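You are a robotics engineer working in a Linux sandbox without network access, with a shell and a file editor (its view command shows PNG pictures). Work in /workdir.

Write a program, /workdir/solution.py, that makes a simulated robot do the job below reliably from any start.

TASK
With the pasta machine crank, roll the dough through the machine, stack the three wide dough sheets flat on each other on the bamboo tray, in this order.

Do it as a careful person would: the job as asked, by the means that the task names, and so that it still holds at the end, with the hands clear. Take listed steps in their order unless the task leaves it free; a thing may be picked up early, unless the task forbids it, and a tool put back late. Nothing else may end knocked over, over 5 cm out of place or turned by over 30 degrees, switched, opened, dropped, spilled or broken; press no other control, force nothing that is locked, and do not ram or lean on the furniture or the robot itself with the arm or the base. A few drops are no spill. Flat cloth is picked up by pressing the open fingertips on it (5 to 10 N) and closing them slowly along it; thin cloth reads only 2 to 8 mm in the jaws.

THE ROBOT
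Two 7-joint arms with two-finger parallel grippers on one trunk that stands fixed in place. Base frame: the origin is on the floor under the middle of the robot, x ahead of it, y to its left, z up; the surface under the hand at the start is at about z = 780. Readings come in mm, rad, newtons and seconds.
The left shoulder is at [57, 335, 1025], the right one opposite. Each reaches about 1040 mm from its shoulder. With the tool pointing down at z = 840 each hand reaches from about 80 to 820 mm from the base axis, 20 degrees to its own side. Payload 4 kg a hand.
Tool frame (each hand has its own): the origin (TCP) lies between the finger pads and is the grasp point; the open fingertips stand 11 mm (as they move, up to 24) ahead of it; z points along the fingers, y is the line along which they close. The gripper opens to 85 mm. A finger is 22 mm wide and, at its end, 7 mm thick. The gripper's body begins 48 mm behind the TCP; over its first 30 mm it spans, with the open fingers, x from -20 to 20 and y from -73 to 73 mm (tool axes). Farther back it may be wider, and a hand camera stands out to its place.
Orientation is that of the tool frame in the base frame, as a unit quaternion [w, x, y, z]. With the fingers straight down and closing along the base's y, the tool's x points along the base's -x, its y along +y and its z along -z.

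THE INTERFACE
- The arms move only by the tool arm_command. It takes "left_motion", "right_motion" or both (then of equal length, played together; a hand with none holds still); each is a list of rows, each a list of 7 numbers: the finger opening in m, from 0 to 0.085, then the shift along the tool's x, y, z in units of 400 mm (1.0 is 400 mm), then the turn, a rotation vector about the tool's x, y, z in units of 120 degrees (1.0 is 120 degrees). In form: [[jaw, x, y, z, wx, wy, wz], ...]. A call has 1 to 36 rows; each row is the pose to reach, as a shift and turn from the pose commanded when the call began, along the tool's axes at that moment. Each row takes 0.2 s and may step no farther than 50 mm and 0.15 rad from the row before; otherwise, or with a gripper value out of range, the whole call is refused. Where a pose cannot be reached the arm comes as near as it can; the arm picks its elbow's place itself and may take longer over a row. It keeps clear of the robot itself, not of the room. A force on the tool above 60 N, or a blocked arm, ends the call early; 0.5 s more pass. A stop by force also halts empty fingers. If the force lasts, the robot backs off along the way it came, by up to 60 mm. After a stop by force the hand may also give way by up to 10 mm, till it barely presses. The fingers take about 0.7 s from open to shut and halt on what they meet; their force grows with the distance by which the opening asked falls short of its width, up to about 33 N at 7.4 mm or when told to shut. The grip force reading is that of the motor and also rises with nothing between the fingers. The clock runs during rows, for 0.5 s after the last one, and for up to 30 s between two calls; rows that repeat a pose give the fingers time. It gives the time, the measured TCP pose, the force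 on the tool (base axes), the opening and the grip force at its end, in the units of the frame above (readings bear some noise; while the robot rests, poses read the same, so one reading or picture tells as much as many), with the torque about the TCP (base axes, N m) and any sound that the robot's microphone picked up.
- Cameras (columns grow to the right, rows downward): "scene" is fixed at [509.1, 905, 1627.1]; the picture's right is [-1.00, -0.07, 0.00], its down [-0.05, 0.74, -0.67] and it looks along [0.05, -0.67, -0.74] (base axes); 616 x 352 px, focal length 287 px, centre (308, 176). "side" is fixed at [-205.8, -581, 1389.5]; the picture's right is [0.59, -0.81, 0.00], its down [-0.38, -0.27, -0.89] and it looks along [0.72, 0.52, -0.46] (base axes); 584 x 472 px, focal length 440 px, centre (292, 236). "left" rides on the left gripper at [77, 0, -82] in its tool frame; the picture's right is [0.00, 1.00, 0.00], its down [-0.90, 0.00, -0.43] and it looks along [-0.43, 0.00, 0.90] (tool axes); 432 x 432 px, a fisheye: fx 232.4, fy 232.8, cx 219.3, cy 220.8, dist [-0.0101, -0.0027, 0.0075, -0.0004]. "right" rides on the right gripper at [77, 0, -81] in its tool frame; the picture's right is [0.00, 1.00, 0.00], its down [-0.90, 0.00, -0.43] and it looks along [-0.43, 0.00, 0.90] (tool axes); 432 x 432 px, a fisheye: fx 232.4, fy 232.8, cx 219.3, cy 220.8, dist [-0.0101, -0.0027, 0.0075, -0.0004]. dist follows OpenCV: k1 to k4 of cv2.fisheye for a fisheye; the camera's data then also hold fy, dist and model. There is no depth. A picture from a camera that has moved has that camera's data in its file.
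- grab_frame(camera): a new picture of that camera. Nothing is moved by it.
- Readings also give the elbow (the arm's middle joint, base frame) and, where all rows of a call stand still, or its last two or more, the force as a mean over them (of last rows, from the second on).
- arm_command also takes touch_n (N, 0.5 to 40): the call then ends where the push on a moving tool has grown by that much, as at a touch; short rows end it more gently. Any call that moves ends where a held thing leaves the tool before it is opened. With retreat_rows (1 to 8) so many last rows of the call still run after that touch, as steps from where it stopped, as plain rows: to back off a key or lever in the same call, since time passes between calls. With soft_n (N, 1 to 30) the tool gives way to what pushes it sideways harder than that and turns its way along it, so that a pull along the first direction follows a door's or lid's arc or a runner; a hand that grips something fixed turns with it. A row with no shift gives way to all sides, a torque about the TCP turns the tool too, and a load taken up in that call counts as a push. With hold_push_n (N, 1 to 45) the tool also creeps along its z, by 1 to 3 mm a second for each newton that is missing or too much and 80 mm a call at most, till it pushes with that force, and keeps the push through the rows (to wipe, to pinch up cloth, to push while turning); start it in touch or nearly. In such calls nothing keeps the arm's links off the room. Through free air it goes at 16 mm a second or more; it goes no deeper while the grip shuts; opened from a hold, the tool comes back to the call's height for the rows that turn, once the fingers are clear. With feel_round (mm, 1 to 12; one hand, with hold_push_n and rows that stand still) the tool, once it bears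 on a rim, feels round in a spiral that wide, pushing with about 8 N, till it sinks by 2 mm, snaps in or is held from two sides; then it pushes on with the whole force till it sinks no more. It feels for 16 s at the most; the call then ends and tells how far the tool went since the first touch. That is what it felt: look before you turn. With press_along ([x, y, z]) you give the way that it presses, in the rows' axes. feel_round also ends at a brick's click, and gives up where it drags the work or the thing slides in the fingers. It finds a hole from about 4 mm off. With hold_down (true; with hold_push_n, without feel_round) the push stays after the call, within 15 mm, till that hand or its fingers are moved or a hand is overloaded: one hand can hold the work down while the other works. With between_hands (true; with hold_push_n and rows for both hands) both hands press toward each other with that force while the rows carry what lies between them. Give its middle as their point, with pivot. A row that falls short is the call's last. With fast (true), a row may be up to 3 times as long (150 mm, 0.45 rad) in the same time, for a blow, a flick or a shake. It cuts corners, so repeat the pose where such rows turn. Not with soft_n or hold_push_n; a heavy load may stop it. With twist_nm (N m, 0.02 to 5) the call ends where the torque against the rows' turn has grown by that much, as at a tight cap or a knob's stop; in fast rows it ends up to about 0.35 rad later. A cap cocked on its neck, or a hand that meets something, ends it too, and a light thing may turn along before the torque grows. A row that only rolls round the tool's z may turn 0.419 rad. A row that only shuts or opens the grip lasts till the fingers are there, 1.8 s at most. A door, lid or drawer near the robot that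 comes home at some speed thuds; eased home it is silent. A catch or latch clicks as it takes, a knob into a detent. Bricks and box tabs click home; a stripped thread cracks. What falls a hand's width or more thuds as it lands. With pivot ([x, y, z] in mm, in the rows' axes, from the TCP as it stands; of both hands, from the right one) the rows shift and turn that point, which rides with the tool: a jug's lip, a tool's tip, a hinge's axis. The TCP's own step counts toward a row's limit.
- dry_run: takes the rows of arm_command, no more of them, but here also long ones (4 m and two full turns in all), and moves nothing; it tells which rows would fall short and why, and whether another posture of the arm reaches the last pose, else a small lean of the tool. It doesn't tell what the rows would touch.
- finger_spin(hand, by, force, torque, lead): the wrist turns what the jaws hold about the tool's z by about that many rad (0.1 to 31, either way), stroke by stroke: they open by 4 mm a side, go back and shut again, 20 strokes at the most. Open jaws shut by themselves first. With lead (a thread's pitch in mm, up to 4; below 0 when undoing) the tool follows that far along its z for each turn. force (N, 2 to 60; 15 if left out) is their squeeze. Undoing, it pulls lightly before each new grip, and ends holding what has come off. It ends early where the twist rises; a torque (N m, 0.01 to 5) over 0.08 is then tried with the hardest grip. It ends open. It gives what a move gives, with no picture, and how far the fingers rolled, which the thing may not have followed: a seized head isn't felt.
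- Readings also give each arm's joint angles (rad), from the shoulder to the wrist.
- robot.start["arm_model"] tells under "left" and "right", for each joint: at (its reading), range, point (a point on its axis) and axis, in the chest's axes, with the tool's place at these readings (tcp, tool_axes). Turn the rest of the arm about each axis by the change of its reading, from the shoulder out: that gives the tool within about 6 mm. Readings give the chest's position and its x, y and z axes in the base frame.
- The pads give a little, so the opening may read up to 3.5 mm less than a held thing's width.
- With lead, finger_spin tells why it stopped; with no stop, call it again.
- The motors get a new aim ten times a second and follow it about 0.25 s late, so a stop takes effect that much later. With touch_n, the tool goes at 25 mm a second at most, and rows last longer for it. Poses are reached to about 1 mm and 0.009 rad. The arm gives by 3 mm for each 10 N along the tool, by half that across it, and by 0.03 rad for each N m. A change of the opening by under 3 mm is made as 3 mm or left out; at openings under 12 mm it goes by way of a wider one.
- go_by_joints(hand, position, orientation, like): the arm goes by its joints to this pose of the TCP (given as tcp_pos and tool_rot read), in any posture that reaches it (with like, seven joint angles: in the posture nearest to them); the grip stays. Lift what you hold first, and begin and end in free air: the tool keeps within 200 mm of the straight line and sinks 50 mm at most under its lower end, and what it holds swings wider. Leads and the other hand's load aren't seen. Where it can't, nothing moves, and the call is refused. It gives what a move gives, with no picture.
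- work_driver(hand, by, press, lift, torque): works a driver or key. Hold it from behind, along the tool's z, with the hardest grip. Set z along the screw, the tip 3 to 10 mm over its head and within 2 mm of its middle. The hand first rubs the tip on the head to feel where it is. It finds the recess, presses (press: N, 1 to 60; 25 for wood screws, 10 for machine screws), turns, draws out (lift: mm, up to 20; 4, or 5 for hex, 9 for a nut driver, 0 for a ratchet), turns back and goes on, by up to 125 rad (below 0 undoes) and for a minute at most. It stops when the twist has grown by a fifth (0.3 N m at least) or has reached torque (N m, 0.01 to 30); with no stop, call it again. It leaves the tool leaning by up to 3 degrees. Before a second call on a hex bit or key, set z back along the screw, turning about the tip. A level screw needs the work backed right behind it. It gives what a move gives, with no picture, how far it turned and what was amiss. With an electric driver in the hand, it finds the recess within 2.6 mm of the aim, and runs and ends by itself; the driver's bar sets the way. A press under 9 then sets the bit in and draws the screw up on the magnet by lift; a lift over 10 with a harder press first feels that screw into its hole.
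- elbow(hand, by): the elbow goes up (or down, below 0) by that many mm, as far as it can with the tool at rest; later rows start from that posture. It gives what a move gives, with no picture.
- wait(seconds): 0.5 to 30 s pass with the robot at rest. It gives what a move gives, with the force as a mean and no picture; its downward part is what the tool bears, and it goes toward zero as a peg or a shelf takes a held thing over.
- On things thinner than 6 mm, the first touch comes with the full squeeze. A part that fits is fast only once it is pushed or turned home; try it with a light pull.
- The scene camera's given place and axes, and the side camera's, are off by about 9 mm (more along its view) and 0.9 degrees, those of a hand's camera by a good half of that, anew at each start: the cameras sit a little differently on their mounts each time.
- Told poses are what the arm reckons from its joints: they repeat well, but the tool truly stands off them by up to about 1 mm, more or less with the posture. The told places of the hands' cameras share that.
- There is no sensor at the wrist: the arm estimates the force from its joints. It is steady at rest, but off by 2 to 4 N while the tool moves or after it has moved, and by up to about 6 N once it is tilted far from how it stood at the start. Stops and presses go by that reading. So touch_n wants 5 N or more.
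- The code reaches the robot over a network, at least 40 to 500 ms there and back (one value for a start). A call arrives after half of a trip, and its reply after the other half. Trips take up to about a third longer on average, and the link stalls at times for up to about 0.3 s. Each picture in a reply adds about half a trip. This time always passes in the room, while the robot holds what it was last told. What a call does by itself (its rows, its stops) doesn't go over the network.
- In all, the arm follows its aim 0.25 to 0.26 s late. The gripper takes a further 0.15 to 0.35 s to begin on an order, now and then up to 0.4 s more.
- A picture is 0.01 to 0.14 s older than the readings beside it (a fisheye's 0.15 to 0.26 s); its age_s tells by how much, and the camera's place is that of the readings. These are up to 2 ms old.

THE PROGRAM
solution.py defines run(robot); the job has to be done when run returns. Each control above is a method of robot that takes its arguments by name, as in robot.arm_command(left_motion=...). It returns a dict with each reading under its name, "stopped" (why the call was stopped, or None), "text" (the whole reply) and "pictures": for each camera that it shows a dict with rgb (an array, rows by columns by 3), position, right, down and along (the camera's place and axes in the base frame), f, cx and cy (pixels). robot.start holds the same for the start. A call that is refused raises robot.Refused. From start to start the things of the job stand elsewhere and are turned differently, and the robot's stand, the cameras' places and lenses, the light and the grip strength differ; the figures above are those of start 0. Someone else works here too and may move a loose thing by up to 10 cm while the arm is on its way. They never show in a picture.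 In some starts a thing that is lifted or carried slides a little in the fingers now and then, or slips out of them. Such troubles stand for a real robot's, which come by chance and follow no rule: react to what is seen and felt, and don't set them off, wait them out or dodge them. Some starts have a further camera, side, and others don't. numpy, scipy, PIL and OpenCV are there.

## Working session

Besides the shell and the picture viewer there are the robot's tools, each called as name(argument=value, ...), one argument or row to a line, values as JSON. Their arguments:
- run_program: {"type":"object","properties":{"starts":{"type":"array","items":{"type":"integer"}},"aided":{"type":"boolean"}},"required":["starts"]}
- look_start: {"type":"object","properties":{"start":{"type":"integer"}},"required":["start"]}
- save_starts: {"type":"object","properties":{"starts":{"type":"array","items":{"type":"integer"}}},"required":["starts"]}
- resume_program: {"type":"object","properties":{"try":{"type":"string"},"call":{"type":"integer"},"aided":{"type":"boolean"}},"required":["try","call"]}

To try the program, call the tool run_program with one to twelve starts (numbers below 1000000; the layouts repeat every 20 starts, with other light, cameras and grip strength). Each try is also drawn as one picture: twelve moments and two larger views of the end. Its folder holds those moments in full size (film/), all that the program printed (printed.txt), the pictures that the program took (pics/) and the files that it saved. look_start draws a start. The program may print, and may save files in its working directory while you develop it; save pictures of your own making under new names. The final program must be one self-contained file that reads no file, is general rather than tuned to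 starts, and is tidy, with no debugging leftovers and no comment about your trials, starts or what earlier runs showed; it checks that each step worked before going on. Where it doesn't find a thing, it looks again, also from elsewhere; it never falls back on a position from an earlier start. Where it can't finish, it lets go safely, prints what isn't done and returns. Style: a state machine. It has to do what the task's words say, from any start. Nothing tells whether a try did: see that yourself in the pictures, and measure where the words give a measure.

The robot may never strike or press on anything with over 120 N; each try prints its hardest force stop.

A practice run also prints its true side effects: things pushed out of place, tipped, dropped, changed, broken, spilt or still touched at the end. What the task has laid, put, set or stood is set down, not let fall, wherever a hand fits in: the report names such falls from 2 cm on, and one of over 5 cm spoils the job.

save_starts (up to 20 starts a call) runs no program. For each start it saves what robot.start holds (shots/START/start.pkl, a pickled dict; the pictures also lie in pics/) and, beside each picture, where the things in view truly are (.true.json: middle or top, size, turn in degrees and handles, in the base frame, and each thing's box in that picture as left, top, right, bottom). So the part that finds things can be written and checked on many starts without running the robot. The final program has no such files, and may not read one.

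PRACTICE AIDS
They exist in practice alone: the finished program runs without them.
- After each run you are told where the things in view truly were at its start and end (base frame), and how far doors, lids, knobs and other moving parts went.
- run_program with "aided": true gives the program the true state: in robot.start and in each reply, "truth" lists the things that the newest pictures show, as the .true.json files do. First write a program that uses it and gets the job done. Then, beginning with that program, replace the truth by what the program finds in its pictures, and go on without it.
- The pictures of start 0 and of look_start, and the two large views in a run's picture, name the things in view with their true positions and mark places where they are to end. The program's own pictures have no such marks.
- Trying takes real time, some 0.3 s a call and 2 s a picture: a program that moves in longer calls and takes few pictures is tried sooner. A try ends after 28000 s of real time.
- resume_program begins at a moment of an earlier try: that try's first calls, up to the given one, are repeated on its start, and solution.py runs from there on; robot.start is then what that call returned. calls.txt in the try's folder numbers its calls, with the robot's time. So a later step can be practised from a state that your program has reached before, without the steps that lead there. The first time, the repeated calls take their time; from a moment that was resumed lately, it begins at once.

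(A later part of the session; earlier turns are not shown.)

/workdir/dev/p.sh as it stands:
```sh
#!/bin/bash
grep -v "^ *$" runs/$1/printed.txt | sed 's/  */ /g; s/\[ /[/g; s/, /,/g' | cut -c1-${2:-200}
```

```bash
cd /workdir; for s in 2 16 18 5; do echo == $s; dev/p.sh 014_start$s | tail -n +5 | sed 's/ [0-9]*s t=[0-9.]* / /; s/F=[^ ]* //' | cut -c1-130; done
```

```text
== 2
tilt 19.25 0.0
[r pinch 2.4] tip=[676. -345.7 781.4] w=4.8 g=0.2 
[r eased] tip=[675. -346.8 783.5] w=4.8 g=0.3 
 c [675,-286,783] [[699,-369,782],[703,-182,781],[649,-191,781],[632,-372,781]] top 798.0
[l pinch 1.9] tip=[685.2 -219.9 784. ] w=6.0 g=0.0 
[l eased] tip=[684.7 -219.3 784.8] w=6.5 g=0.3 
 c [676,-286,783] [[698,-193,782],[653,-191,790],[632,-371,781],[700,-368,783]] top 798.0
[l lifted] tip=[665.9 -242. 872.9] w=6.5 g=0.3 
[r lifted] tip=[656.2 -324.5 871.5] w=4.8 g=0.0 
 c [657,-285,854] [[681,-223,860],[634,-215,874],[613,-348,858],[681,-345,864]] top 884.0
[l carried] tip=[539.5 458.4 901.8] w=6.5 g=0.4 
[r carried] tip=[495.5 388.1 896.4] w=4.8 g=0.0 
 c [514,423,879] [[562,469,886],[522,496,902],[449,386,879],[510,359,888]] top 910.0
[l laid] tip=[548.5 480.8 800.1] w=6.5 g=0.5 
[r laid] tip=[484.5 366.4 794.7] w=4.8 g=0.2 
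 c [512,421,793] [[574,492,794],[532,518,791],[435,368,791],[498,337,793]] top 807.0
 c [512,421,793] [[574,492,793],[531,517,791],[435,368,791],[498,337,792]] top 809.0
tilt 27.5 0.0
[r pinch 2.6] tip=[740.4 -341.7 781.6] w=6.0 g=0.0 
[r eased] tip=[739. -342. 782.1] w=6.0 g=0.4 
 c [740,-286,782] [[771,-358,783],[775,-184,781],[720,-188,781],[707,-365,781]] top 792.0
[l pinch 0.4] tip=[751.1 -213.7 785.4] w=6.5 g=0.0 
[l eased] tip=[746.8 -214. 787.2] w=6.5 g=0.1 
 c [741,-285,784] [[765,-193,783],[716,-188,801],[706,-364,781],[772,-357,783]] top 802.0
[l lifted] tip=[727.6 -236.9 875.1] w=6.5 g=0.4 
[r lifted] tip=[719.7 -319.4 870.3] w=6.0 g=0.0 
 c [730,-292,816] [[772,-345,783],[749,-225,855],[700,-210,889],[710,-368,782]] top 894.0
LOST
== 16
tilt 19.25 0.0
[r pinch 2.6] tip=[676.1 -216.7 781.5] w=9.7 g=1.4 
[r eased] tip=[674.8 -216.5 782.4] w=9.4 g=0.4 
 c [675,-283,782] [[702,-380,781],[712,-210,783],[646,-190,785],[636,-373,782]] top 792.0
[r pinch 2.7] tip=[675.8 -346.1 781.7] w=4.7 g=2.0 
[r eased] tip=[675.1 -346.7 783.2] w=4.3 g=1.6 
 c [675,-285,783] [[712,-211,783],[645,-193,785],[633,-372,782],[699,-369,782]] top 796.0
[l pinch 0.2] tip=[683.7 -218.3 783.6] w=4.7 g=3.9 
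[l eased] tip=[682.1 -219.1 787.3] w=4.3 g=2.8 
 c [675,-285,784] [[710,-219,783],[638,-193,793],[632,-371,782],[700,-368,783]] top 798.0
[l lifted] tip=[664.6 -241.9 875. ] w=4.0 g=2.1 
[r lifted] tip=[654.2 -325.5 871.5] w=4.3 g=0.9 
 c [656,-284,864] [[693,-246,869],[621,-216,870],[612,-349,863],[680,-346,866]] top 887.0
[l carried] tip=[571.1 447.6 903.8] w=3.6 g=1.8 
[r carried] tip=[519.7 375.2 898.3] w=4.3 g=1.1 
 c [543,412,889] [[595,432,896],[541,490,897],[472,374,886],[534,347,892]] top 915.0
[l laid] tip=[581. 470.1 801.9] w=3.6 g=2.4 
[r laid] tip=[509.5 354.6 795.6] w=4.3 g=0.6 
 c [542,413,795] [[604,453,794],[550,512,796],[462,352,792],[524,326,792]] top 814.0
 c [543,415,794] [[601,473,792],[555,516,795],[463,358,791],[526,328,792]] top 810.0
tilt 27.5 0.0
[r pinch 2.4] tip=[740.4 -211.4 781.5] w=9.4 g=1.2 
[r eased] tip=[739.7 -210.5 782.4] w=8.6 g=0.3 
 c [740,-284,782] [[766,-372,781],[774,-205,782],[705,-190,787],[708,-372,781]] top 791.0
[r pinch 2.7] tip=[739.8 -341.2 782.3] w=5.8 g=1.5 
[r eased] tip=[739.7 -342.4 782.6] w=5.8 g=1.0 
 c [739,-288,783] [[772,-358,783],[774,-211,782],[705,-196,787],[709,-365,781]] top 791.0
[l pinch 0.4] tip=[745.9 -214.1 784.6] w=4.7 g=1.8 
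[l eased] tip=[746.4 -211.4 787. ] w=4.3 g=1.1 
 c [739,-285,784] [[772,-357,783],[772,-210,781],[702,-190,784],[708,-364,781]] top 797.0
[l lifted] tip=[729.2 -235.4 875. ] w=4.3 g=1.2 
[r lifted] tip=[720.2 -320.4 871.2] w=5.0 g=0.2 
 c [722,-285,859] [[757,-239,868],[685,-217,864],[689,-342,866],[754,-334,868]] top 885.0
[l carried] tip=[565.1 449.7 905.5] w=4.3 g=1.1 
[r carried] tip=[527.1 377.3 896.6] w=5.0 g=0.8 
 c [542,409,885] [[588,439,896],[534,484,893],[491,368,886],[553,352,891]] top 914.0
[l laid] tip=[575.6 472.2 806.2] w=4.0 g=1.3 
[r laid] tip=[516.3 355.6 798.9] w=5.0 g=0.1 
 c [541,407,799] [[601,461,803],[543,507,795],[478,348,797],[544,330,798]] top 815.0
 c [541,407,799] [[601,459,803],[553,510,798],[479,350,803],[545,332,799]] top 813.0
tilt 37.0 3.25
[r pinch 1.8] tip=[804.2 -208.4 781.5] w=9.7 g=0.2 
[r eased] tip=[803.1 -208.4 782.3] w=9.7 g=0.1 
 c [803,-275,782] [[832,-367,782],[814,-185,785],[764,-189,785],[775,-360,782]] top 791.0
[r pinch 1.8] tip=[803.8 -332.3 782.1] w=4.0 g=2.4 
[r eased] tip=[802.7 -333.5 783. ] w=3.6 g=1.7 
 c [803,-277,783] [[833,-356,782],[815,-187,785],[764,-191,784],[767,-344,783]] top 792.0
 ~~~~~~^^^^^^^^^^^^^^^^^^^^^^^^^^^^^^^^^^^^^^
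 File "solution.py",line 48,in move
 return s.play({h: path + [path[-1]] * hold},**kw)
 ~~~~~~^^^^^^^^^^^^^^^^^^^^^^^^^^^^^^^^^^^^^
 File "solution.py",line 34,in play
 r = s.take(s.r.arm_command(**{h + '_motion': s.rows(h,v[i:i + 36]) for h,v in paths.items()},**kw))
 ~~~~~~~~~~~~~~~^^^^^^^^^^^^^^^^^^^^^^^^^^^^^^^^^^^^^^^^^^^^^^^^^^^^^^^^^^^^^^^^^^^^^^^^^^^
 ~~~~~~~~~~~~^^
Refused: row 1 steps farther than a row can; nothing moved
used(got["refused"])
Refused: row 1 steps farther than a row can; nothing moved
== 18
tilt 34.75 0.0
[r pinch 2.6] tip=[675.3 -442.2 781.9] w=4.1 g=2.7 
[r eased] tip=[675.3 -441.3 782.4] w=4.1 g=1.8 
 c [675,-384,782] [[698,-465,781],[703,-282,781],[649,-291,781],[636,-469,782]] top 796.0
[l pinch 16.1] tip=[684.2 -320.3 804.4] w=48.7 g=2.3 left hand out of reach,approached as far as the arm can: row 1 (row 1: joint 
[l eased] tip=[681.5 -324.6 806.9] w=6.4 g=0.0 left hand out of reach,approached as far as the arm can: row 1 (row 1: joint 4 at i
 c [675,-384,783] [[699,-463,782],[703,-282,781],[649,-291,781],[634,-467,782]] top 798.0
[l lifted] tip=[667.4 -342.7 865.9] w=6.4 g=0.0 
[r lifted] tip=[655.3 -418.8 872. ] w=3.5 g=0.6 
 c [660,-385,825] [[702,-307,781],[647,-307,781],[614,-442,860],[680,-440,862]] top 886.0
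LOST
== 5
tilt 35.0 0.0
[r pinch 2.3] tip=[676.3 -321.4 781.5] w=10.0 g=1.3 
[r eased] tip=[675.3 -320.9 782.4] w=10.0 g=0.5 
 c [675,-385,782] [[712,-313,783],[646,-294,785],[636,-473,782],[702,-480,781]] top 791.0
[r pinch 2.4] tip=[675.6 -442.1 781.5] w=3.6 g=4.4 
[r eased] tip=[675.2 -440.6 782.7] w=6.8 g=0.2 
 c [675,-385,783] [[712,-315,783],[645,-299,785],[634,-467,782],[700,-464,782]] top 796.0
[l pinch 23.7] tip=[678.5 -322.4 817.1] w=26.8 g=1.8 left hand out of reach,approached as far as the arm can: row 1 (row 1: joint 
[l eased] tip=[678.1 -327.9 791.6] w=5.2 g=0.0 
 c [675,-385,783] [[712,-315,783],[645,-299,784],[633,-466,781],[701,-463,782]] top 799.0
[l lifted] tip=[664.6 -347.1 869.5] w=5.6 g=0.0 
[r lifted] tip=[656.3 -419.1 874.2] w=6.0 g=0.1 
 c [675,-386,783] [[713,-315,783],[644,-302,784],[633,-466,781],[701,-463,782]] top 799.0
LOST
```

```bash
cd /workdir && cat dev/lib.py && cat dev/e11.py && cat dev/tail.py && ls runs
```

```text
import numpy as np, cv2, json, pickle, time
from scipy.spatial.transform import Rotation as Rot, Slerp
np.set_printoptions(precision=1, suppress=True, linewidth=200)
DOWN = np.diag([-1.0, 1.0, -1.0])
X, Y, Z = np.eye(3)
def rot(axis, deg):
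    axis = np.asarray(axis, float)
    return Rot.from_rotvec(axis / np.linalg.norm(axis) * np.radians(deg)).as_matrix()
def unit(v):
    v = np.asarray(v, float); return v / np.linalg.norm(v)
T0=time.time()
class Bot:
    def __init__(s, robot):
        s.r = robot; s.last = robot.start; s.cmd = {}; s.jaw = {}
        for h in ('left', 'right'):
            s.sync(h); s.jaw[h] = min(85, s.last[h + '_grip_width'])
            if s.last[h + '_grasp_force'] > 10: s.jaw[h] = 0
        s.truth = robot.start.get('truth')
    def pose(s, h):
        w, x, y, z = s.last[h + '_tool_rot']
        return np.array(s.last[h + '_tcp_pos'], float), Rot.from_quat([x, y, z, w]).as_matrix()
    def sync(s, h): s.cmd[h] = s.pose(h)
    def take(s, r):
        if 'time' in r and 'left_tcp_pos' in r: s.last = r
        if r.get('truth'): s.truth = r['truth']
        return r
    def rows(s, h, poses):
        p0, R0 = s.cmd[h]
        return [[float(j) / 1000, *map(float, R0.T @ (p - p0) / 400), *map(float, Rot.from_matrix(R0.T @ R).as_rotvec() / np.radians(120))] for p, R, j in poses]
    def play(s, paths, **kw):
        n = max(len(v) for v in paths.values())
        paths = {h: v + [v[-1]] * (n - len(v)) for h, v in paths.items()}
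        for i in range(0, n, 36):
            r = s.take(s.r.arm_command(**{h + '_motion': s.rows(h, v[i:i + 36]) for h, v in paths.items()}, **kw))
            for h, v in paths.items():
                p, R, j = v[i:i + 36][-1]; s.cmd[h] = (p, R); s.jaw[h] = j
                if r['stopped'] or 'soft_n' in kw or 'hold_push_n' in kw or np.linalg.norm(s.pose(h)[0]-p)>12: s.sync(h)
            if r['stopped']: break
        return r
    def line(s, h, p=None, R=None, jaw=None, step=35, turn=0.12, start=None, n=1):
        p0, R0, j0 = start or (*s.cmd[h], s.jaw[h])
        p = p0 if p is None else np.asarray(p, float); R = R0 if R is None else R; jaw = j0 if jaw is None else jaw
        rv = Rot.from_matrix(R0.T @ R).as_rotvec()
        n = max(n, int(np.ceil(np.linalg.norm(p - p0) / step)), int(np.ceil(np.linalg.norm(rv) / turn)))
        return [(p0 + (p - p0) * k / n, R0 @ Rot.from_rotvec(rv * k / n).as_matrix(), j0 + (jaw - j0) * k / n) for k in range(1, n + 1)]
    def move(s, h, p=None, R=None, jaw=None, step=35, turn=0.12, n=1, hold=0, **kw):
        path = s.line(h, p, R, jaw, step, turn, n=n)
        return s.play({h: path + [path[-1]] * hold}, **kw)
    def show(s, h, tag=''):
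        l = s.last; p, R = s.pose(h)
        print(f"[{tag}] wall={time.time()-T0:.0f} t={l['time']} p={p} dp={p - s.cmd[h][0]} F={l[h + '_wrist_force']} w={l[h + '_grip_width']} g={l[h + '_grasp_force']}", '|'.join(x for x in l['text'].split('\n') if not x.startswith(('time', 'left_', 'right_', 'chest', 'pictures', 'truth', 'right joints', 'left joints')))[:150], flush=True)
    def grab(s, cam):
        r = s.take(s.r.grab_frame(camera=cam)); return r['pictures'][cam]
    def things(s, name): return [t for t in (s.truth if isinstance(s.truth, list) else s.truth['things']) if t['name'] == name]
    def tell(s, *names):
        for n in names:
            for t in s.things(n): print('    ', {k: v for k, v in t.items() if k not in ('box', 'shut_open', 'moves')})
from scipy.optimize import least_squares
class Kin:
    def __init__(s, start, h):
        m = start['arm_model'][h]; A = np.array(start['chest axes']).T; o = np.array(start['chest position'])
        s.at = np.array(m['at']); s.lo, s.hi = np.array(m['range']).T
        s.pts = np.array(m['point']) @ A.T + o; s.ax = np.array([unit(a) for a in m['axis']]) @ A.T
        s.tcp = A @ m['tcp'] + o; s.R = Rot.from_matrix(A @ np.array(m['tool_axes']).T).as_matrix()
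    def fk(s, q):
        Rs = Rot.from_rotvec(s.ax * (q - s.at)[:, None]).as_matrix(); R = np.eye(3); t = np.zeros(3); J = []
        for Ri, p in zip(Rs, s.pts):
            J.append(R @ p + t); t = t + R @ (p - Ri @ p); R = R @ Ri
        return R @ s.tcp + t, R @ s.R, np.array(J)
    def ik(s, p, R, q0, elbow_y=None):
        def res(q):
            pp, RR, J = s.fk(q)
            return np.r_[pp - p, 300 * Rot.from_matrix(RR @ R.T).as_rotvec(), 0.3 * (q - q0), 0 if elbow_y is None else 0.03 * (J[3, 1] - elbow_y)]
        r = least_squares(res, np.clip(q0, s.lo + .11, s.hi - .11), bounds=(s.lo + .1, s.hi - .1))
        return r.x, np.linalg.norm(r.fun[:6])
def quat(R):
    x, y, z, w = Rot.from_matrix(R).as_quat(); return [float(w), float(x), float(y), float(z)]
def joints_to(b, h, p, R, like):
    r = b.take(b.r.go_by_joints(hand=h, position=list(map(float, p)), orientation=quat(R), like=list(map(float, like))))
    b.cmd[h] = (np.array(p, float), R); b.show(h, 'joints'); print(r[h + '_joint angles'], r[h + '_elbow'])

OUT = rot(Z, 180) @ DOWN
def sheet(b, near):
    ts = b.things('dough sheet')
    if not ts: print('    none'); return None
    t = min(ts, key=lambda t: min(np.linalg.norm(np.array(c) - near) for c in t['corners']) + 0.5 * np.linalg.norm(np.array(t['centre']) - near))
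    print('      c', np.array(t['centre'], int).tolist(), np.array(t['corners'], int).tolist(), 'top', t['top_z']); return t
LAYOUTS = [[332.0, 547.3, 1102.3], [446.8, 108.1, 1048.5], [447.0, 107.6, 1077.4], [417.8, 191.6, 1125.4], [435.6, 148.2, 1108.3], [452.8, 79.7, 1111.8], [512.7, 180.2, 1041.9], [441.1, 130.2, 1121.1], [434.4, 150.8, 1115.9], [425.7, 174.0, 1110.3], [420.8, 185.3, 1120.7], [430.0, 162.1, 1056.8], [439.3, 135.8, 1077.2], [443.9, 118.1, 1067.3], [440.4, 131.4, 1102.1], [498.9, 215.2, 1027.2], [444.0, 120.1, 1108.6], [445.1, 115.3, 1115.0], [449.3, 97.1, 1033.8], [441.4, 129.9, 1087.8]]
def layout(robot): return int(np.argmin(np.linalg.norm(np.array(LAYOUTS) - robot.start['left_tcp_pos'], axis=1)))
SH = {'left': np.array([60, 330, 1025.]), 'right': np.array([60, -330, 1025.])}
def ahead(w): return np.sqrt(57.5 ** 2 - (37 - (85 - w) / 2) ** 2) - 33
def orient(h, tip, out, lean=0.0, skew=1.0, reach=722, cam=1):
    """tool axes at tip: least radial tilt that reaches; closing axis near `out` (outer finger lower by lean)"""
    rad = unit((tip - SH[h]) * [1, 1, 0])
    for a in np.arange(0, 70, 0.5):
        z = np.sin(np.radians(a)) * rad - np.cos(np.radians(a)) * Z
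        t = np.cross(Z, rad); t = t * np.sign(t @ out)
        o = unit(out + (t - out) * skew * min(1, a / 8))
        y = unit(o - Z * (o @ z) / z[2])
        L = rot(np.cross(Z, o), lean); y, z = L @ y, L @ z
        if np.linalg.norm(tip - 334 * z - SH[h]) <= reach: break
    s = 1 if cam * np.cross(y, z)[0] > 0 else -1
    return np.column_stack([np.cross(s * y, z), s * y, z]), y
def lowest(R, y, w):
    """offset of the outer finger's lowest corner from the TCP"""
    return min((R[:, 2] * ahead(w) + R[:, 0] * sx + y * (w / 2 + t) for sx in (-11, 11) for t in (0, 7)), key=lambda v: v[2])
def ends(t):
    c = np.array(t['corners']); c = c[np.argsort(c[:, 1])]
    return {'right': c[:2].mean(0), 'left': c[2:].mean(0)}
def ready(b, h, p, R, model=None):
    k = Kin(model or b.r.start, h); d = np.array(p) - SH[h]; az = np.arctan2(d[1], d[0]) * k.ax[0, 2]
    q, e = k.ik(np.array(p, float), R, np.array([az, .5, 0, 1.3, 0, 1.3, 0])); joints_to(b, h, p, R, q)

def reachable(h, tip, R, reach=724):
    rad = unit((tip - SH[h]) * [1, 1, 0])
    for a in np.arange(0, 70, 0.25):
        Q = rot(np.cross(rad, Z), a) @ R
        if np.linalg.norm(tip - 334 * Q[:, 2] - SH[h]) <= reach: break
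    return Q
def at(tip, R, w): return (np.asarray(tip, float) - R[:, 2] * ahead(w), R, w)
def drop(R, w): return 11 * abs(R[2, 0]) + (w / 2 + 7) * abs(R[2, 1])
def tipof(b, h):
    p, R = b.pose(h); return p + R[:, 2] * ahead(b.last[h + '_grip_width'])
def brief(b, h, tag):
    l = b.last; x = '|'.join(x for x in l['text'].split('\n') if not x.startswith(('time', 'left_', 'right_', 'chest', 'pictures', 'truth', 'right joints', 'left joints', 'stopped in row')))[:110]
    print(f"[{h[0]} {tag}] {time.time()-T0:.0f}s t={l['time']} tip={tipof(b, h)} F={l[h + '_wrist_force']} w={l[h + '_grip_width']} g={l[h + '_grasp_force']} {x}", flush=True)
def goto(b, goals, step=35, turn=.13, **kw):
    n = max(len(b.line(h, *g, step=step, turn=turn)) for h, g in goals.items())
    return b.play({h: b.line(h, *g, step=step, turn=turn, n=n) for h, g in goals.items()}, **kw)
def through(b, keys, step=35, turn=.13, **kw):
    paths = {h: [] for h in keys[0]}
    for goals in keys:
        st = {h: (v[-1] if v else None) for h, v in paths.items()}
        n = max(len(b.line(h, *g, step=step, turn=turn, start=st[h])) for h, g in goals.items())
        for h, g in goals.items(): paths[h] += b.line(h, *g, step=step, turn=turn, n=n, start=st[h])
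    return b.play(paths, **kw)
VAR = {2: dict(pre=0, w=52, shift=0), 16: dict(pre=1, w=52, shift=0), 18: dict(pre=0, w=52, shift=5), 5: dict(pre=1, w=52, shift=5)}
def upright(h, tip, yaw, reach=729):
    B = rot(Z, yaw) @ OUT
    for a in np.arange(0, 70, .25):
        R = rot(B[:, 1], a) @ B
        if np.linalg.norm(tip - 334 * R[:, 2] - SH[h]) <= reach: break
    return R, a
def pinch(b, h, tip, R, w0, gap, shift):
    P = lambda u, up: at(tip + shift * u + Z * (up + drop(R, 0)), R, w0 + (gap - w0) * u)
    back = unit((SH[h] - tip) * [1, 1, 0]) * 15 + Z * 45
    through(b, [{h: at(tip + back, reachable(h, tip + back, R), w0)}, {h: P(0, 7)}], step=30)
    b.move(h, P(0, -6)[0], R, touch_n=5, step=2); dz = b.pose(h)[0][2] - P(0, 0)[0][2]
    n = int((w0 - gap) / 3.3)
    b.play({h: [P(u, dz) for u in np.r_[np.linspace(0, 1, n + 1)[1:], 1, 1]]}, hold_push_n=5, press_along=list(map(float, -R[2]))); brief(b, h, f'pinch {dz:.1f}')
    b.play({h: [P(1, 6)] * 3}); brief(b, h, 'eased')
    return tip + shift
def run_(robot):
    b = Bot(robot); v = VAR[layout(robot)]; w0 = v['w']; gap = 6
    sheets = sorted(b.things('dough sheet'), key=lambda t: t['centre'][0]); tray = b.things('bamboo tray')[0]
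    HS = ('left', 'right'); S = {'left': 1, 'right': -1}
    T = rot(Z, tray['yaw'] + 90); corner = np.array(tray['centre']) + T @ [-210, -175, 0]; corner[2] = 790
    home = np.array([540, 120, 1000.])
    ready(b, 'left', [520, 150, 1030], rot(Z, -30) @ OUT); ready(b, 'right', [560, -330, 1030], OUT)
    for i, t in enumerate(sheets):
        E = ends(t); c = np.array(t['centre'])
        tl, tr = [np.array([c[0], E[h][1] - S[h] * (4 + w0 / 2), 780]) for h in HS]
        RL, al = upright('left', tl + Z * 20, -20); RR, ar = upright('right', tr + Z * 8, 0, 732); print('tilt', al, ar)
        if v['pre']:
            R, _ = upright('right', tl + Z * 8, -12, 732)
            tl = pinch(b, 'right', tl, R, w0 + 4, 10, -Y * v['shift'])
            b.move('right', jaw=22); goto(b, {'right': at(tl + [-15, 0, 45], R, 22)}, step=15); sheet(b, c)
        tr = pinch(b, 'right', tr, RR, w0, gap, Y * v['shift']); sheet(b, c)
        R = rot(X, 22) @ RR; goto(b, {'right': at(tr + Z * (3 + drop(R, gap)), R, gap)})
        off = -RL[:, 0] * [1, 1, 0] * -11 * min(1, al / 15)
        if v['pre']: pinch(b, 'left', tl + off * .7, RL, 30, gap, 0 * Y)
        else: tl = pinch(b, 'left', tl + off, RL, w0, gap, -Y * v['shift']) - off
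        sheet(b, c); b.grab('left')
        G = {'left': RL, 'right': RR}; O = {'left': off, 'right': 0 * off}; mid = (tl + tr) / 2; half = np.linalg.norm(tl - tr) / 2
        def both(c, yaw, hs, lean, w=gap):
            Q = rot(Z, yaw); out = {}
            for h in HS:
                tip = c + Q @ (S[h] * hs * Y + O[h]); R = reachable(h, tip, Q @ rot(X, -S[h] * lean[h]) @ G[h])
                out[h] = at(tip + Z * drop(R, gap), R, w)
            return out
        L = lambda f, b=22: {'left': f * b, 'right': b}
        prof = [(12, 1), (25, 6), (40, 15), (55, 22)]
        through(b, [both(mid + Z * zz, 0, half - d, L(zz / 55)) for zz, d in prof] + [both(mid + [-20, 0, 90], 0, half - 22, L(1))], step=15)
        for h in HS: brief(b, h, 'lifted')
        b.grab('left'); b.grab('side' if 'side' in robot.start['pictures'] else 'scene'); s = sheet(b, mid + Z * 80)
        if min(k[2] for k in s['corners']) < 800: print('LOST'); return
        yaw = -25; goal = corner + T @ [60, 70, 2 * i] + rot(Z, yaw) @ Y * 65
        way = [([400, mid[1] + 60, 875], 0), ([400, min(goal[1], mid[1] + 480), 875], yaw), ([goal[0], goal[1], 895], yaw)]
        through(b, [both(np.array(p, float), a, half - 22, L(1)) for p, a in way], step=40)
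        for h in HS: brief(b, h, 'carried')
        sheet(b, goal + Z * 80)
        through(b, [both(goal + Z * zz, yaw, half - d, L(1)) for zz, d in prof[::-1] + [(3, -2)]], step=12)
        for h in HS: brief(b, h, 'laid')
        sheet(b, goal)
        through(b, [both(goal + Z * 7, yaw, half + 2, L(1), 20)] * 3 + [both(goal + Z * 60, yaw, half + 22, L(1), 20)], step=12)
        for h in HS: b.grab(h)
        if sheet(b, goal)['top_z'] > 835: print('STUCK'); return
        through(b, [{'left': at([goal[0] - 30, goal[1], 900], OUT, 85), 'right': at([450, 0, 1000], OUT, 40)}]); b.grab('left')
        through(b, [{'left': at(home, OUT, 40), 'right': at([600, -250, 950], OUT, 40)}])
def run(robot):
    import traceback
    try: run_(robot)
    except Exception: tb = traceback.format_exc(); print(tb[-700:]); print(" " * 2500); print(tb[-80:])
    else: print(' ' * 2500)
002_start5
003_start14
004_start14
004_start5
005_start1
005_start5
006_start1
007_start16
007_start18
007_start2
008_start1
008_start14
008_start16
008_start2
009_start2
010_start2
011_start1
011_start11
011_start12
011_start13
011_start4
011_start6
012_start1
012_start16
012_start2
012_start4
013_start1
013_start11
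013_start4
013_start6
014_start16
014_start18
014_start2
014_start5
```

```bash
cd /workdir && cat dev/e3.py && cat dev/m.py dev/z.py dev/p.sh dev/summ.py && cat shots/0/pics/000_right.true.json | head -150
```

```text
OUT = rot(Z, 180) @ DOWN
def crank(robot):
    b = Bot(robot); h = 'right'; k = Kin(robot.start, h)
    c = b.things('pasta machine crank')[0]
    ax = unit([1, -0.0524, 0]); H = np.array(c['handles'][0]); P = np.array(c['pivot'])
    C = P + ax * ((H - P) @ ax)
    R = rot(Z, -3) @ DOWN
    p = H + [30, 0, 200]
    q, e = k.ik(p, R, np.array([0.393, 0.487, 1.119, 1.389, -0.435, 1.527, -2.447]), C[1] + 330); print(q, e)
    joints_to(b, h, p, R, q)
    R0 = rot(ax, -18) @ R
    b.move(h, H - R0[:, 2] * 70, R0, 50)
    b.move(h, H, R0, 34, step=15); b.show(h, 'at')
    S = 30
    for q in range(22):
        path = [(*b.cmd[h], 12)]
        path += [(C + rot(ax, q * S + a) @ (H - C), rot(ax, a) @ R0, 12) for a in np.linspace(0, S, 6)[1:]]
        r = b.play({h: path}); b.show(h, f'q{q}'); print(r[h + '_joint angles'], r[h + '_elbow'])
        if r['stopped']: break
        st = (*b.cmd[h], 34)
        b.play({h: [st] + b.line(h, R=R0, start=st, turn=0.14)})
        if q % 3 == 2: b.grab('side'); b.tell('pasta machine crank', 'flattened dough piece')
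    b.move(h, jaw=50); b.move(h, b.cmd[h][0] - R0[:, 2] * 60); b.move(h, [*b.cmd[h][0][:2], 1030], R)
    b.move(h, C + [190, 0, 150], R, 85); b.grab(h)
    b.move(h, C + [230, 200, 100], R); b.move(h, C + [230, 200, -20], R); b.grab(h); b.tell('flattened dough piece')
def pinch(robot):
    b = Bot(robot); h = 'right'
    b.move('left', [450, 400, 1100])
    b.move(h, [550, -200, 1050], rot(Z, -90) @ DOWN); b.move(h, R=OUT)
    for i, (p, R, w) in enumerate((([676, -194, 0], OUT, 24), ([743, -196, 0], OUT, 16), ([798, -182, 0], rot(Y, -9) @ OUT, 24))):
        p = np.array(p, float); p[2] = 782; z = R[:, 2]
        b.move(h, p - z * 36 + [0, 0, 100], R, w); b.move(h, p - z * 36, R, w)
        b.move(h, p - z * 12, R, touch_n=5, step=2); b.show(h, 'touch')
        b.move(h, jaw=0, n=6, hold=2, hold_push_n=7); b.show(h, 'pinch'); b.grab(h); b.tell('dough sheet')
        g = b.cmd[h][0]
        b.move(h, g + [0, -5, 25], step=8); b.sync(h)
        b.move(h, g + [0, -60, 120], step=15); b.move(h, g + [0, -140, 220], step=15); b.show(h, 'lift'); b.grab(h); b.grab('side'); b.tell('dough sheet')
        x = 260 + 85 * (2 - i)
        b.move(h, [x, -170, 1025], OUT, step=20); b.show(h, 'carried')
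        b.move(h, [x, -170, 975], step=10); b.grab('side'); b.tell('dough sheet')
        b.move(h, [x, -130, 945], step=10); b.move(h, [x, -20, 835], step=10); b.move(h, [x, -5, 808], step=10); b.grab(h)
        b.move(h, jaw=20); b.move(h, b.cmd[h][0] + [0, 0, 40]); b.move(h, [x, -80, 850], jaw=85); b.grab(h); b.tell('dough sheet')
        b.move(h, b.cmd[h][0] + [0, -80, 100])
def run(robot):
    (crank if robot.start['right_tcp_pos'][1] < -350 else pinch)(robot)
#!/usr/bin/env python3
import sys,glob,numpy as np,cv2,os
# usage: m.py out cols scale [crop=x0,y0,x1,y1] files...
out,cols,sc=sys.argv[1],int(sys.argv[2]),float(sys.argv[3]); fs=sys.argv[4:]; crop=None
if fs[0].startswith('crop='): crop=list(map(int,fs[0][5:].split(','))); fs=fs[1:]
ims=[]
for f in fs:
    a=cv2.imread(f)
    if crop: a=a[crop[1]:crop[3],crop[0]:crop[2]]
    a=cv2.resize(a,None,fx=sc,fy=sc,interpolation=cv2.INTER_CUBIC if sc>1 else cv2.INTER_AREA)
    cv2.putText(a,(f.split('/')[1][:3]+':' if f.startswith('runs') else '')+os.path.basename(f)[:-4],(3,12),0,0.4,(255,255,255),1); ims.append(a)
h=max(i.shape[0] for i in ims); w=max(i.shape[1] for i in ims)
rows=(len(ims)+cols-1)//cols; M=np.zeros((rows*h,cols*w,3),np.uint8)
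for k,i in enumerate(ims): M[k//cols*h:k//cols*h+i.shape[0],k%cols*w:k%cols*w+i.shape[1]]=i
cv2.imwrite(out,M)
#!/usr/bin/env python3
# usage: z.py out cols size x,y,z half_mm files... : crop around a 3D point
import sys,json,numpy as np,cv2,os
out,cols,size=sys.argv[1],int(sys.argv[2]),int(sys.argv[3]); P=np.array(sys.argv[4].split(','),float); half=float(sys.argv[5]); ims=[]
for f in sys.argv[6:]:
    c=json.load(open(f[:-4]+'.json')); a=cv2.imread(f); o=np.array(c['position']); A=np.array([c['right'],c['down'],c['along']])
    v=(P-o)/np.linalg.norm(P-o); r=np.cross(A[1],v); r/=np.linalg.norm(r); d=np.cross(v,r)
    u=np.linspace(-half,half,size); Q=(P+u[None,:,None]*r+u[:,None,None]*d-o)@A.T
    if 'dist' in c:
        rr=np.hypot(Q[...,0],Q[...,1]); th=np.arctan2(rr,Q[...,2]); k=c['dist']; s=th*(1+k[0]*th**2+k[1]*th**4+k[2]*th**6+k[3]*th**8)/rr
    else: s=1/Q[...,2]
    a=cv2.remap(a,(c['cx']+c['f']*s*Q[...,0]).astype('f4'),(c['cy']+c['f']*s*Q[...,1]).astype('f4'),cv2.INTER_CUBIC)
    cv2.putText(a,f.split('/')[1][4:]+':'+os.path.basename(f)[:-4],(3,12),0,0.4,(255,255,255),1); ims.append(a)
rows=(len(ims)+cols-1)//cols; M=np.zeros((rows*size,cols*size,3),np.uint8)
for k,i in enumerate(ims): M[k//cols*size:(k//cols+1)*size,k%cols*size:(k%cols+1)*size]=i
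cv2.imwrite(out,M)
#!/bin/bash
grep -v "^ *$" runs/$1/printed.txt | sed 's/  */ /g; s/\[ /[/g; s/, /,/g' | cut -c1-${2:-200}
import json,pickle,glob,numpy as np
for s in range(20):
    th={}
    seen=[]
    for c in ['scene','right','left','side']:
        for t in json.load(open(f'shots/{s}/pics/000_{c}.true.json'))['things']:
            k=(t['name'],tuple(t['centre']))
            th[k]=t
    d=pickle.load(open(f'shots/{s}/start.pkl','rb'))
    print('==',s,list(d['pictures']),d['left_tcp_pos'],d['right_tcp_pos'],d['chest position'], d['pictures']['scene']['position'],d['pictures']['scene']['rgb'].shape,d['pictures']['right']['f'])
    for k,t in sorted(th.items()):
        t={a:b for a,b in t.items() if a not in('box','name','moves','shut_open','tilt')}
        if k[0] in('dough lump',): continue
        print('  ',k[0],' '.join(f'{a}={np.array(b).tolist() if a=="axis" else np.array(b).round().astype(int).tolist()}' for a,b in t.items()))
{"time_s": 0.0, "things": [{"name": "pasta machine crank", "centre": [503.0, -495.0, 871.0], "handles": [[343.0, -431.0, 848.0]], "moves": "turns", "axis": [1.0, -0.05, 0.0], "pivot": [567.0, -519.0, 880.0], "now": -0.0, "shut_open": [0.0, 360.0], "box": [39, 113, 90, 227]}, {"name": "flattened dough piece", "centre": [532.0, -547.0, 901.0], "corners": [[567.0, -531.0, 885.0], [498.0, -528.0, 889.0], [495.0, -563.0, 909.0], [564.0, -567.0, 911.0]], "top_z": 916.0, "box": [20, 237, 53, 277]}, {"name": "dough sheet", "centre": [804.0, -276.0, 782.0], "corners": [[832.0, -367.0, 782.0], [824.0, -171.0, 782.0], [779.0, -185.0, 781.0], [774.0, -359.0, 782.0]], "top_z": 783.0, "box": [158, 311, 235, 328]}, {"name": "dough sheet", "centre": [740.0, -286.0, 782.0], "corners": [[766.0, -372.0, 781.0], [767.0, -182.0, 781.0], [723.0, -180.0,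 781.0], [708.0, -372.0, 781.0]], "top_z": 783.0, "box": [149, 291, 233, 313]}, {"name": "dough sheet", "centre": [676.0, -285.0, 782.0], "corners": [[703.0, -182.0, 781.0], [649.0, -191.0, 781.0], [636.0, -373.0, 782.0], [702.0, -380.0, 781.0]], "top_z": 783.0, "box": [141, 267, 235, 294]}, {"name": "bamboo tray", "centre": [718.0, 457.0, 796.0], "size": [420.0, 490.0, 32.0], "yaw": -88.0, "tilt": 0, "foot_top_z": [780.0, 812.0], "box": [359, 195, 482, 341]}, {"name": "purple spatula", "centre": [522.0, -296.0, 784.0], "size": [266.0, 60.0, 8.0], "yaw": -151.0, "tilt": 0, "foot_top_z": [780.0, 788.0], "box": [130, 159, 218, 272]}, {"name": "plain roller", "centre": [566.0, -548.0, 880.0], "moves": "turns", "axis": [-1.0, 0.05, 0.0], "pivot": [566.0, -548.0, 880.0], "now": -0.0, "shut_open": [0.0, 360.0], "box": [46, 268, 63, 296]}, {"name": "floury dough bowl", "centre": [608.0, 58.0, 827.0], "size": [252.0, 248.0, 94.0], "yaw": -90.0, "tilt": 0, "foot_top_z": [780.0, 875.0], "box": [296, 221, 405, 326]}, {"name": "dough lump", "centre": [616.0, 74.0, 827.0], "corners": [[698.0, 72.0, 829.0], [602.0, 155.0, 822.0], [543.0, 51.0, 809.0], [634.0, -14.0, 820.0]], "top_z": 893.0, "box": [311, 234, 386, 304]}]}
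```

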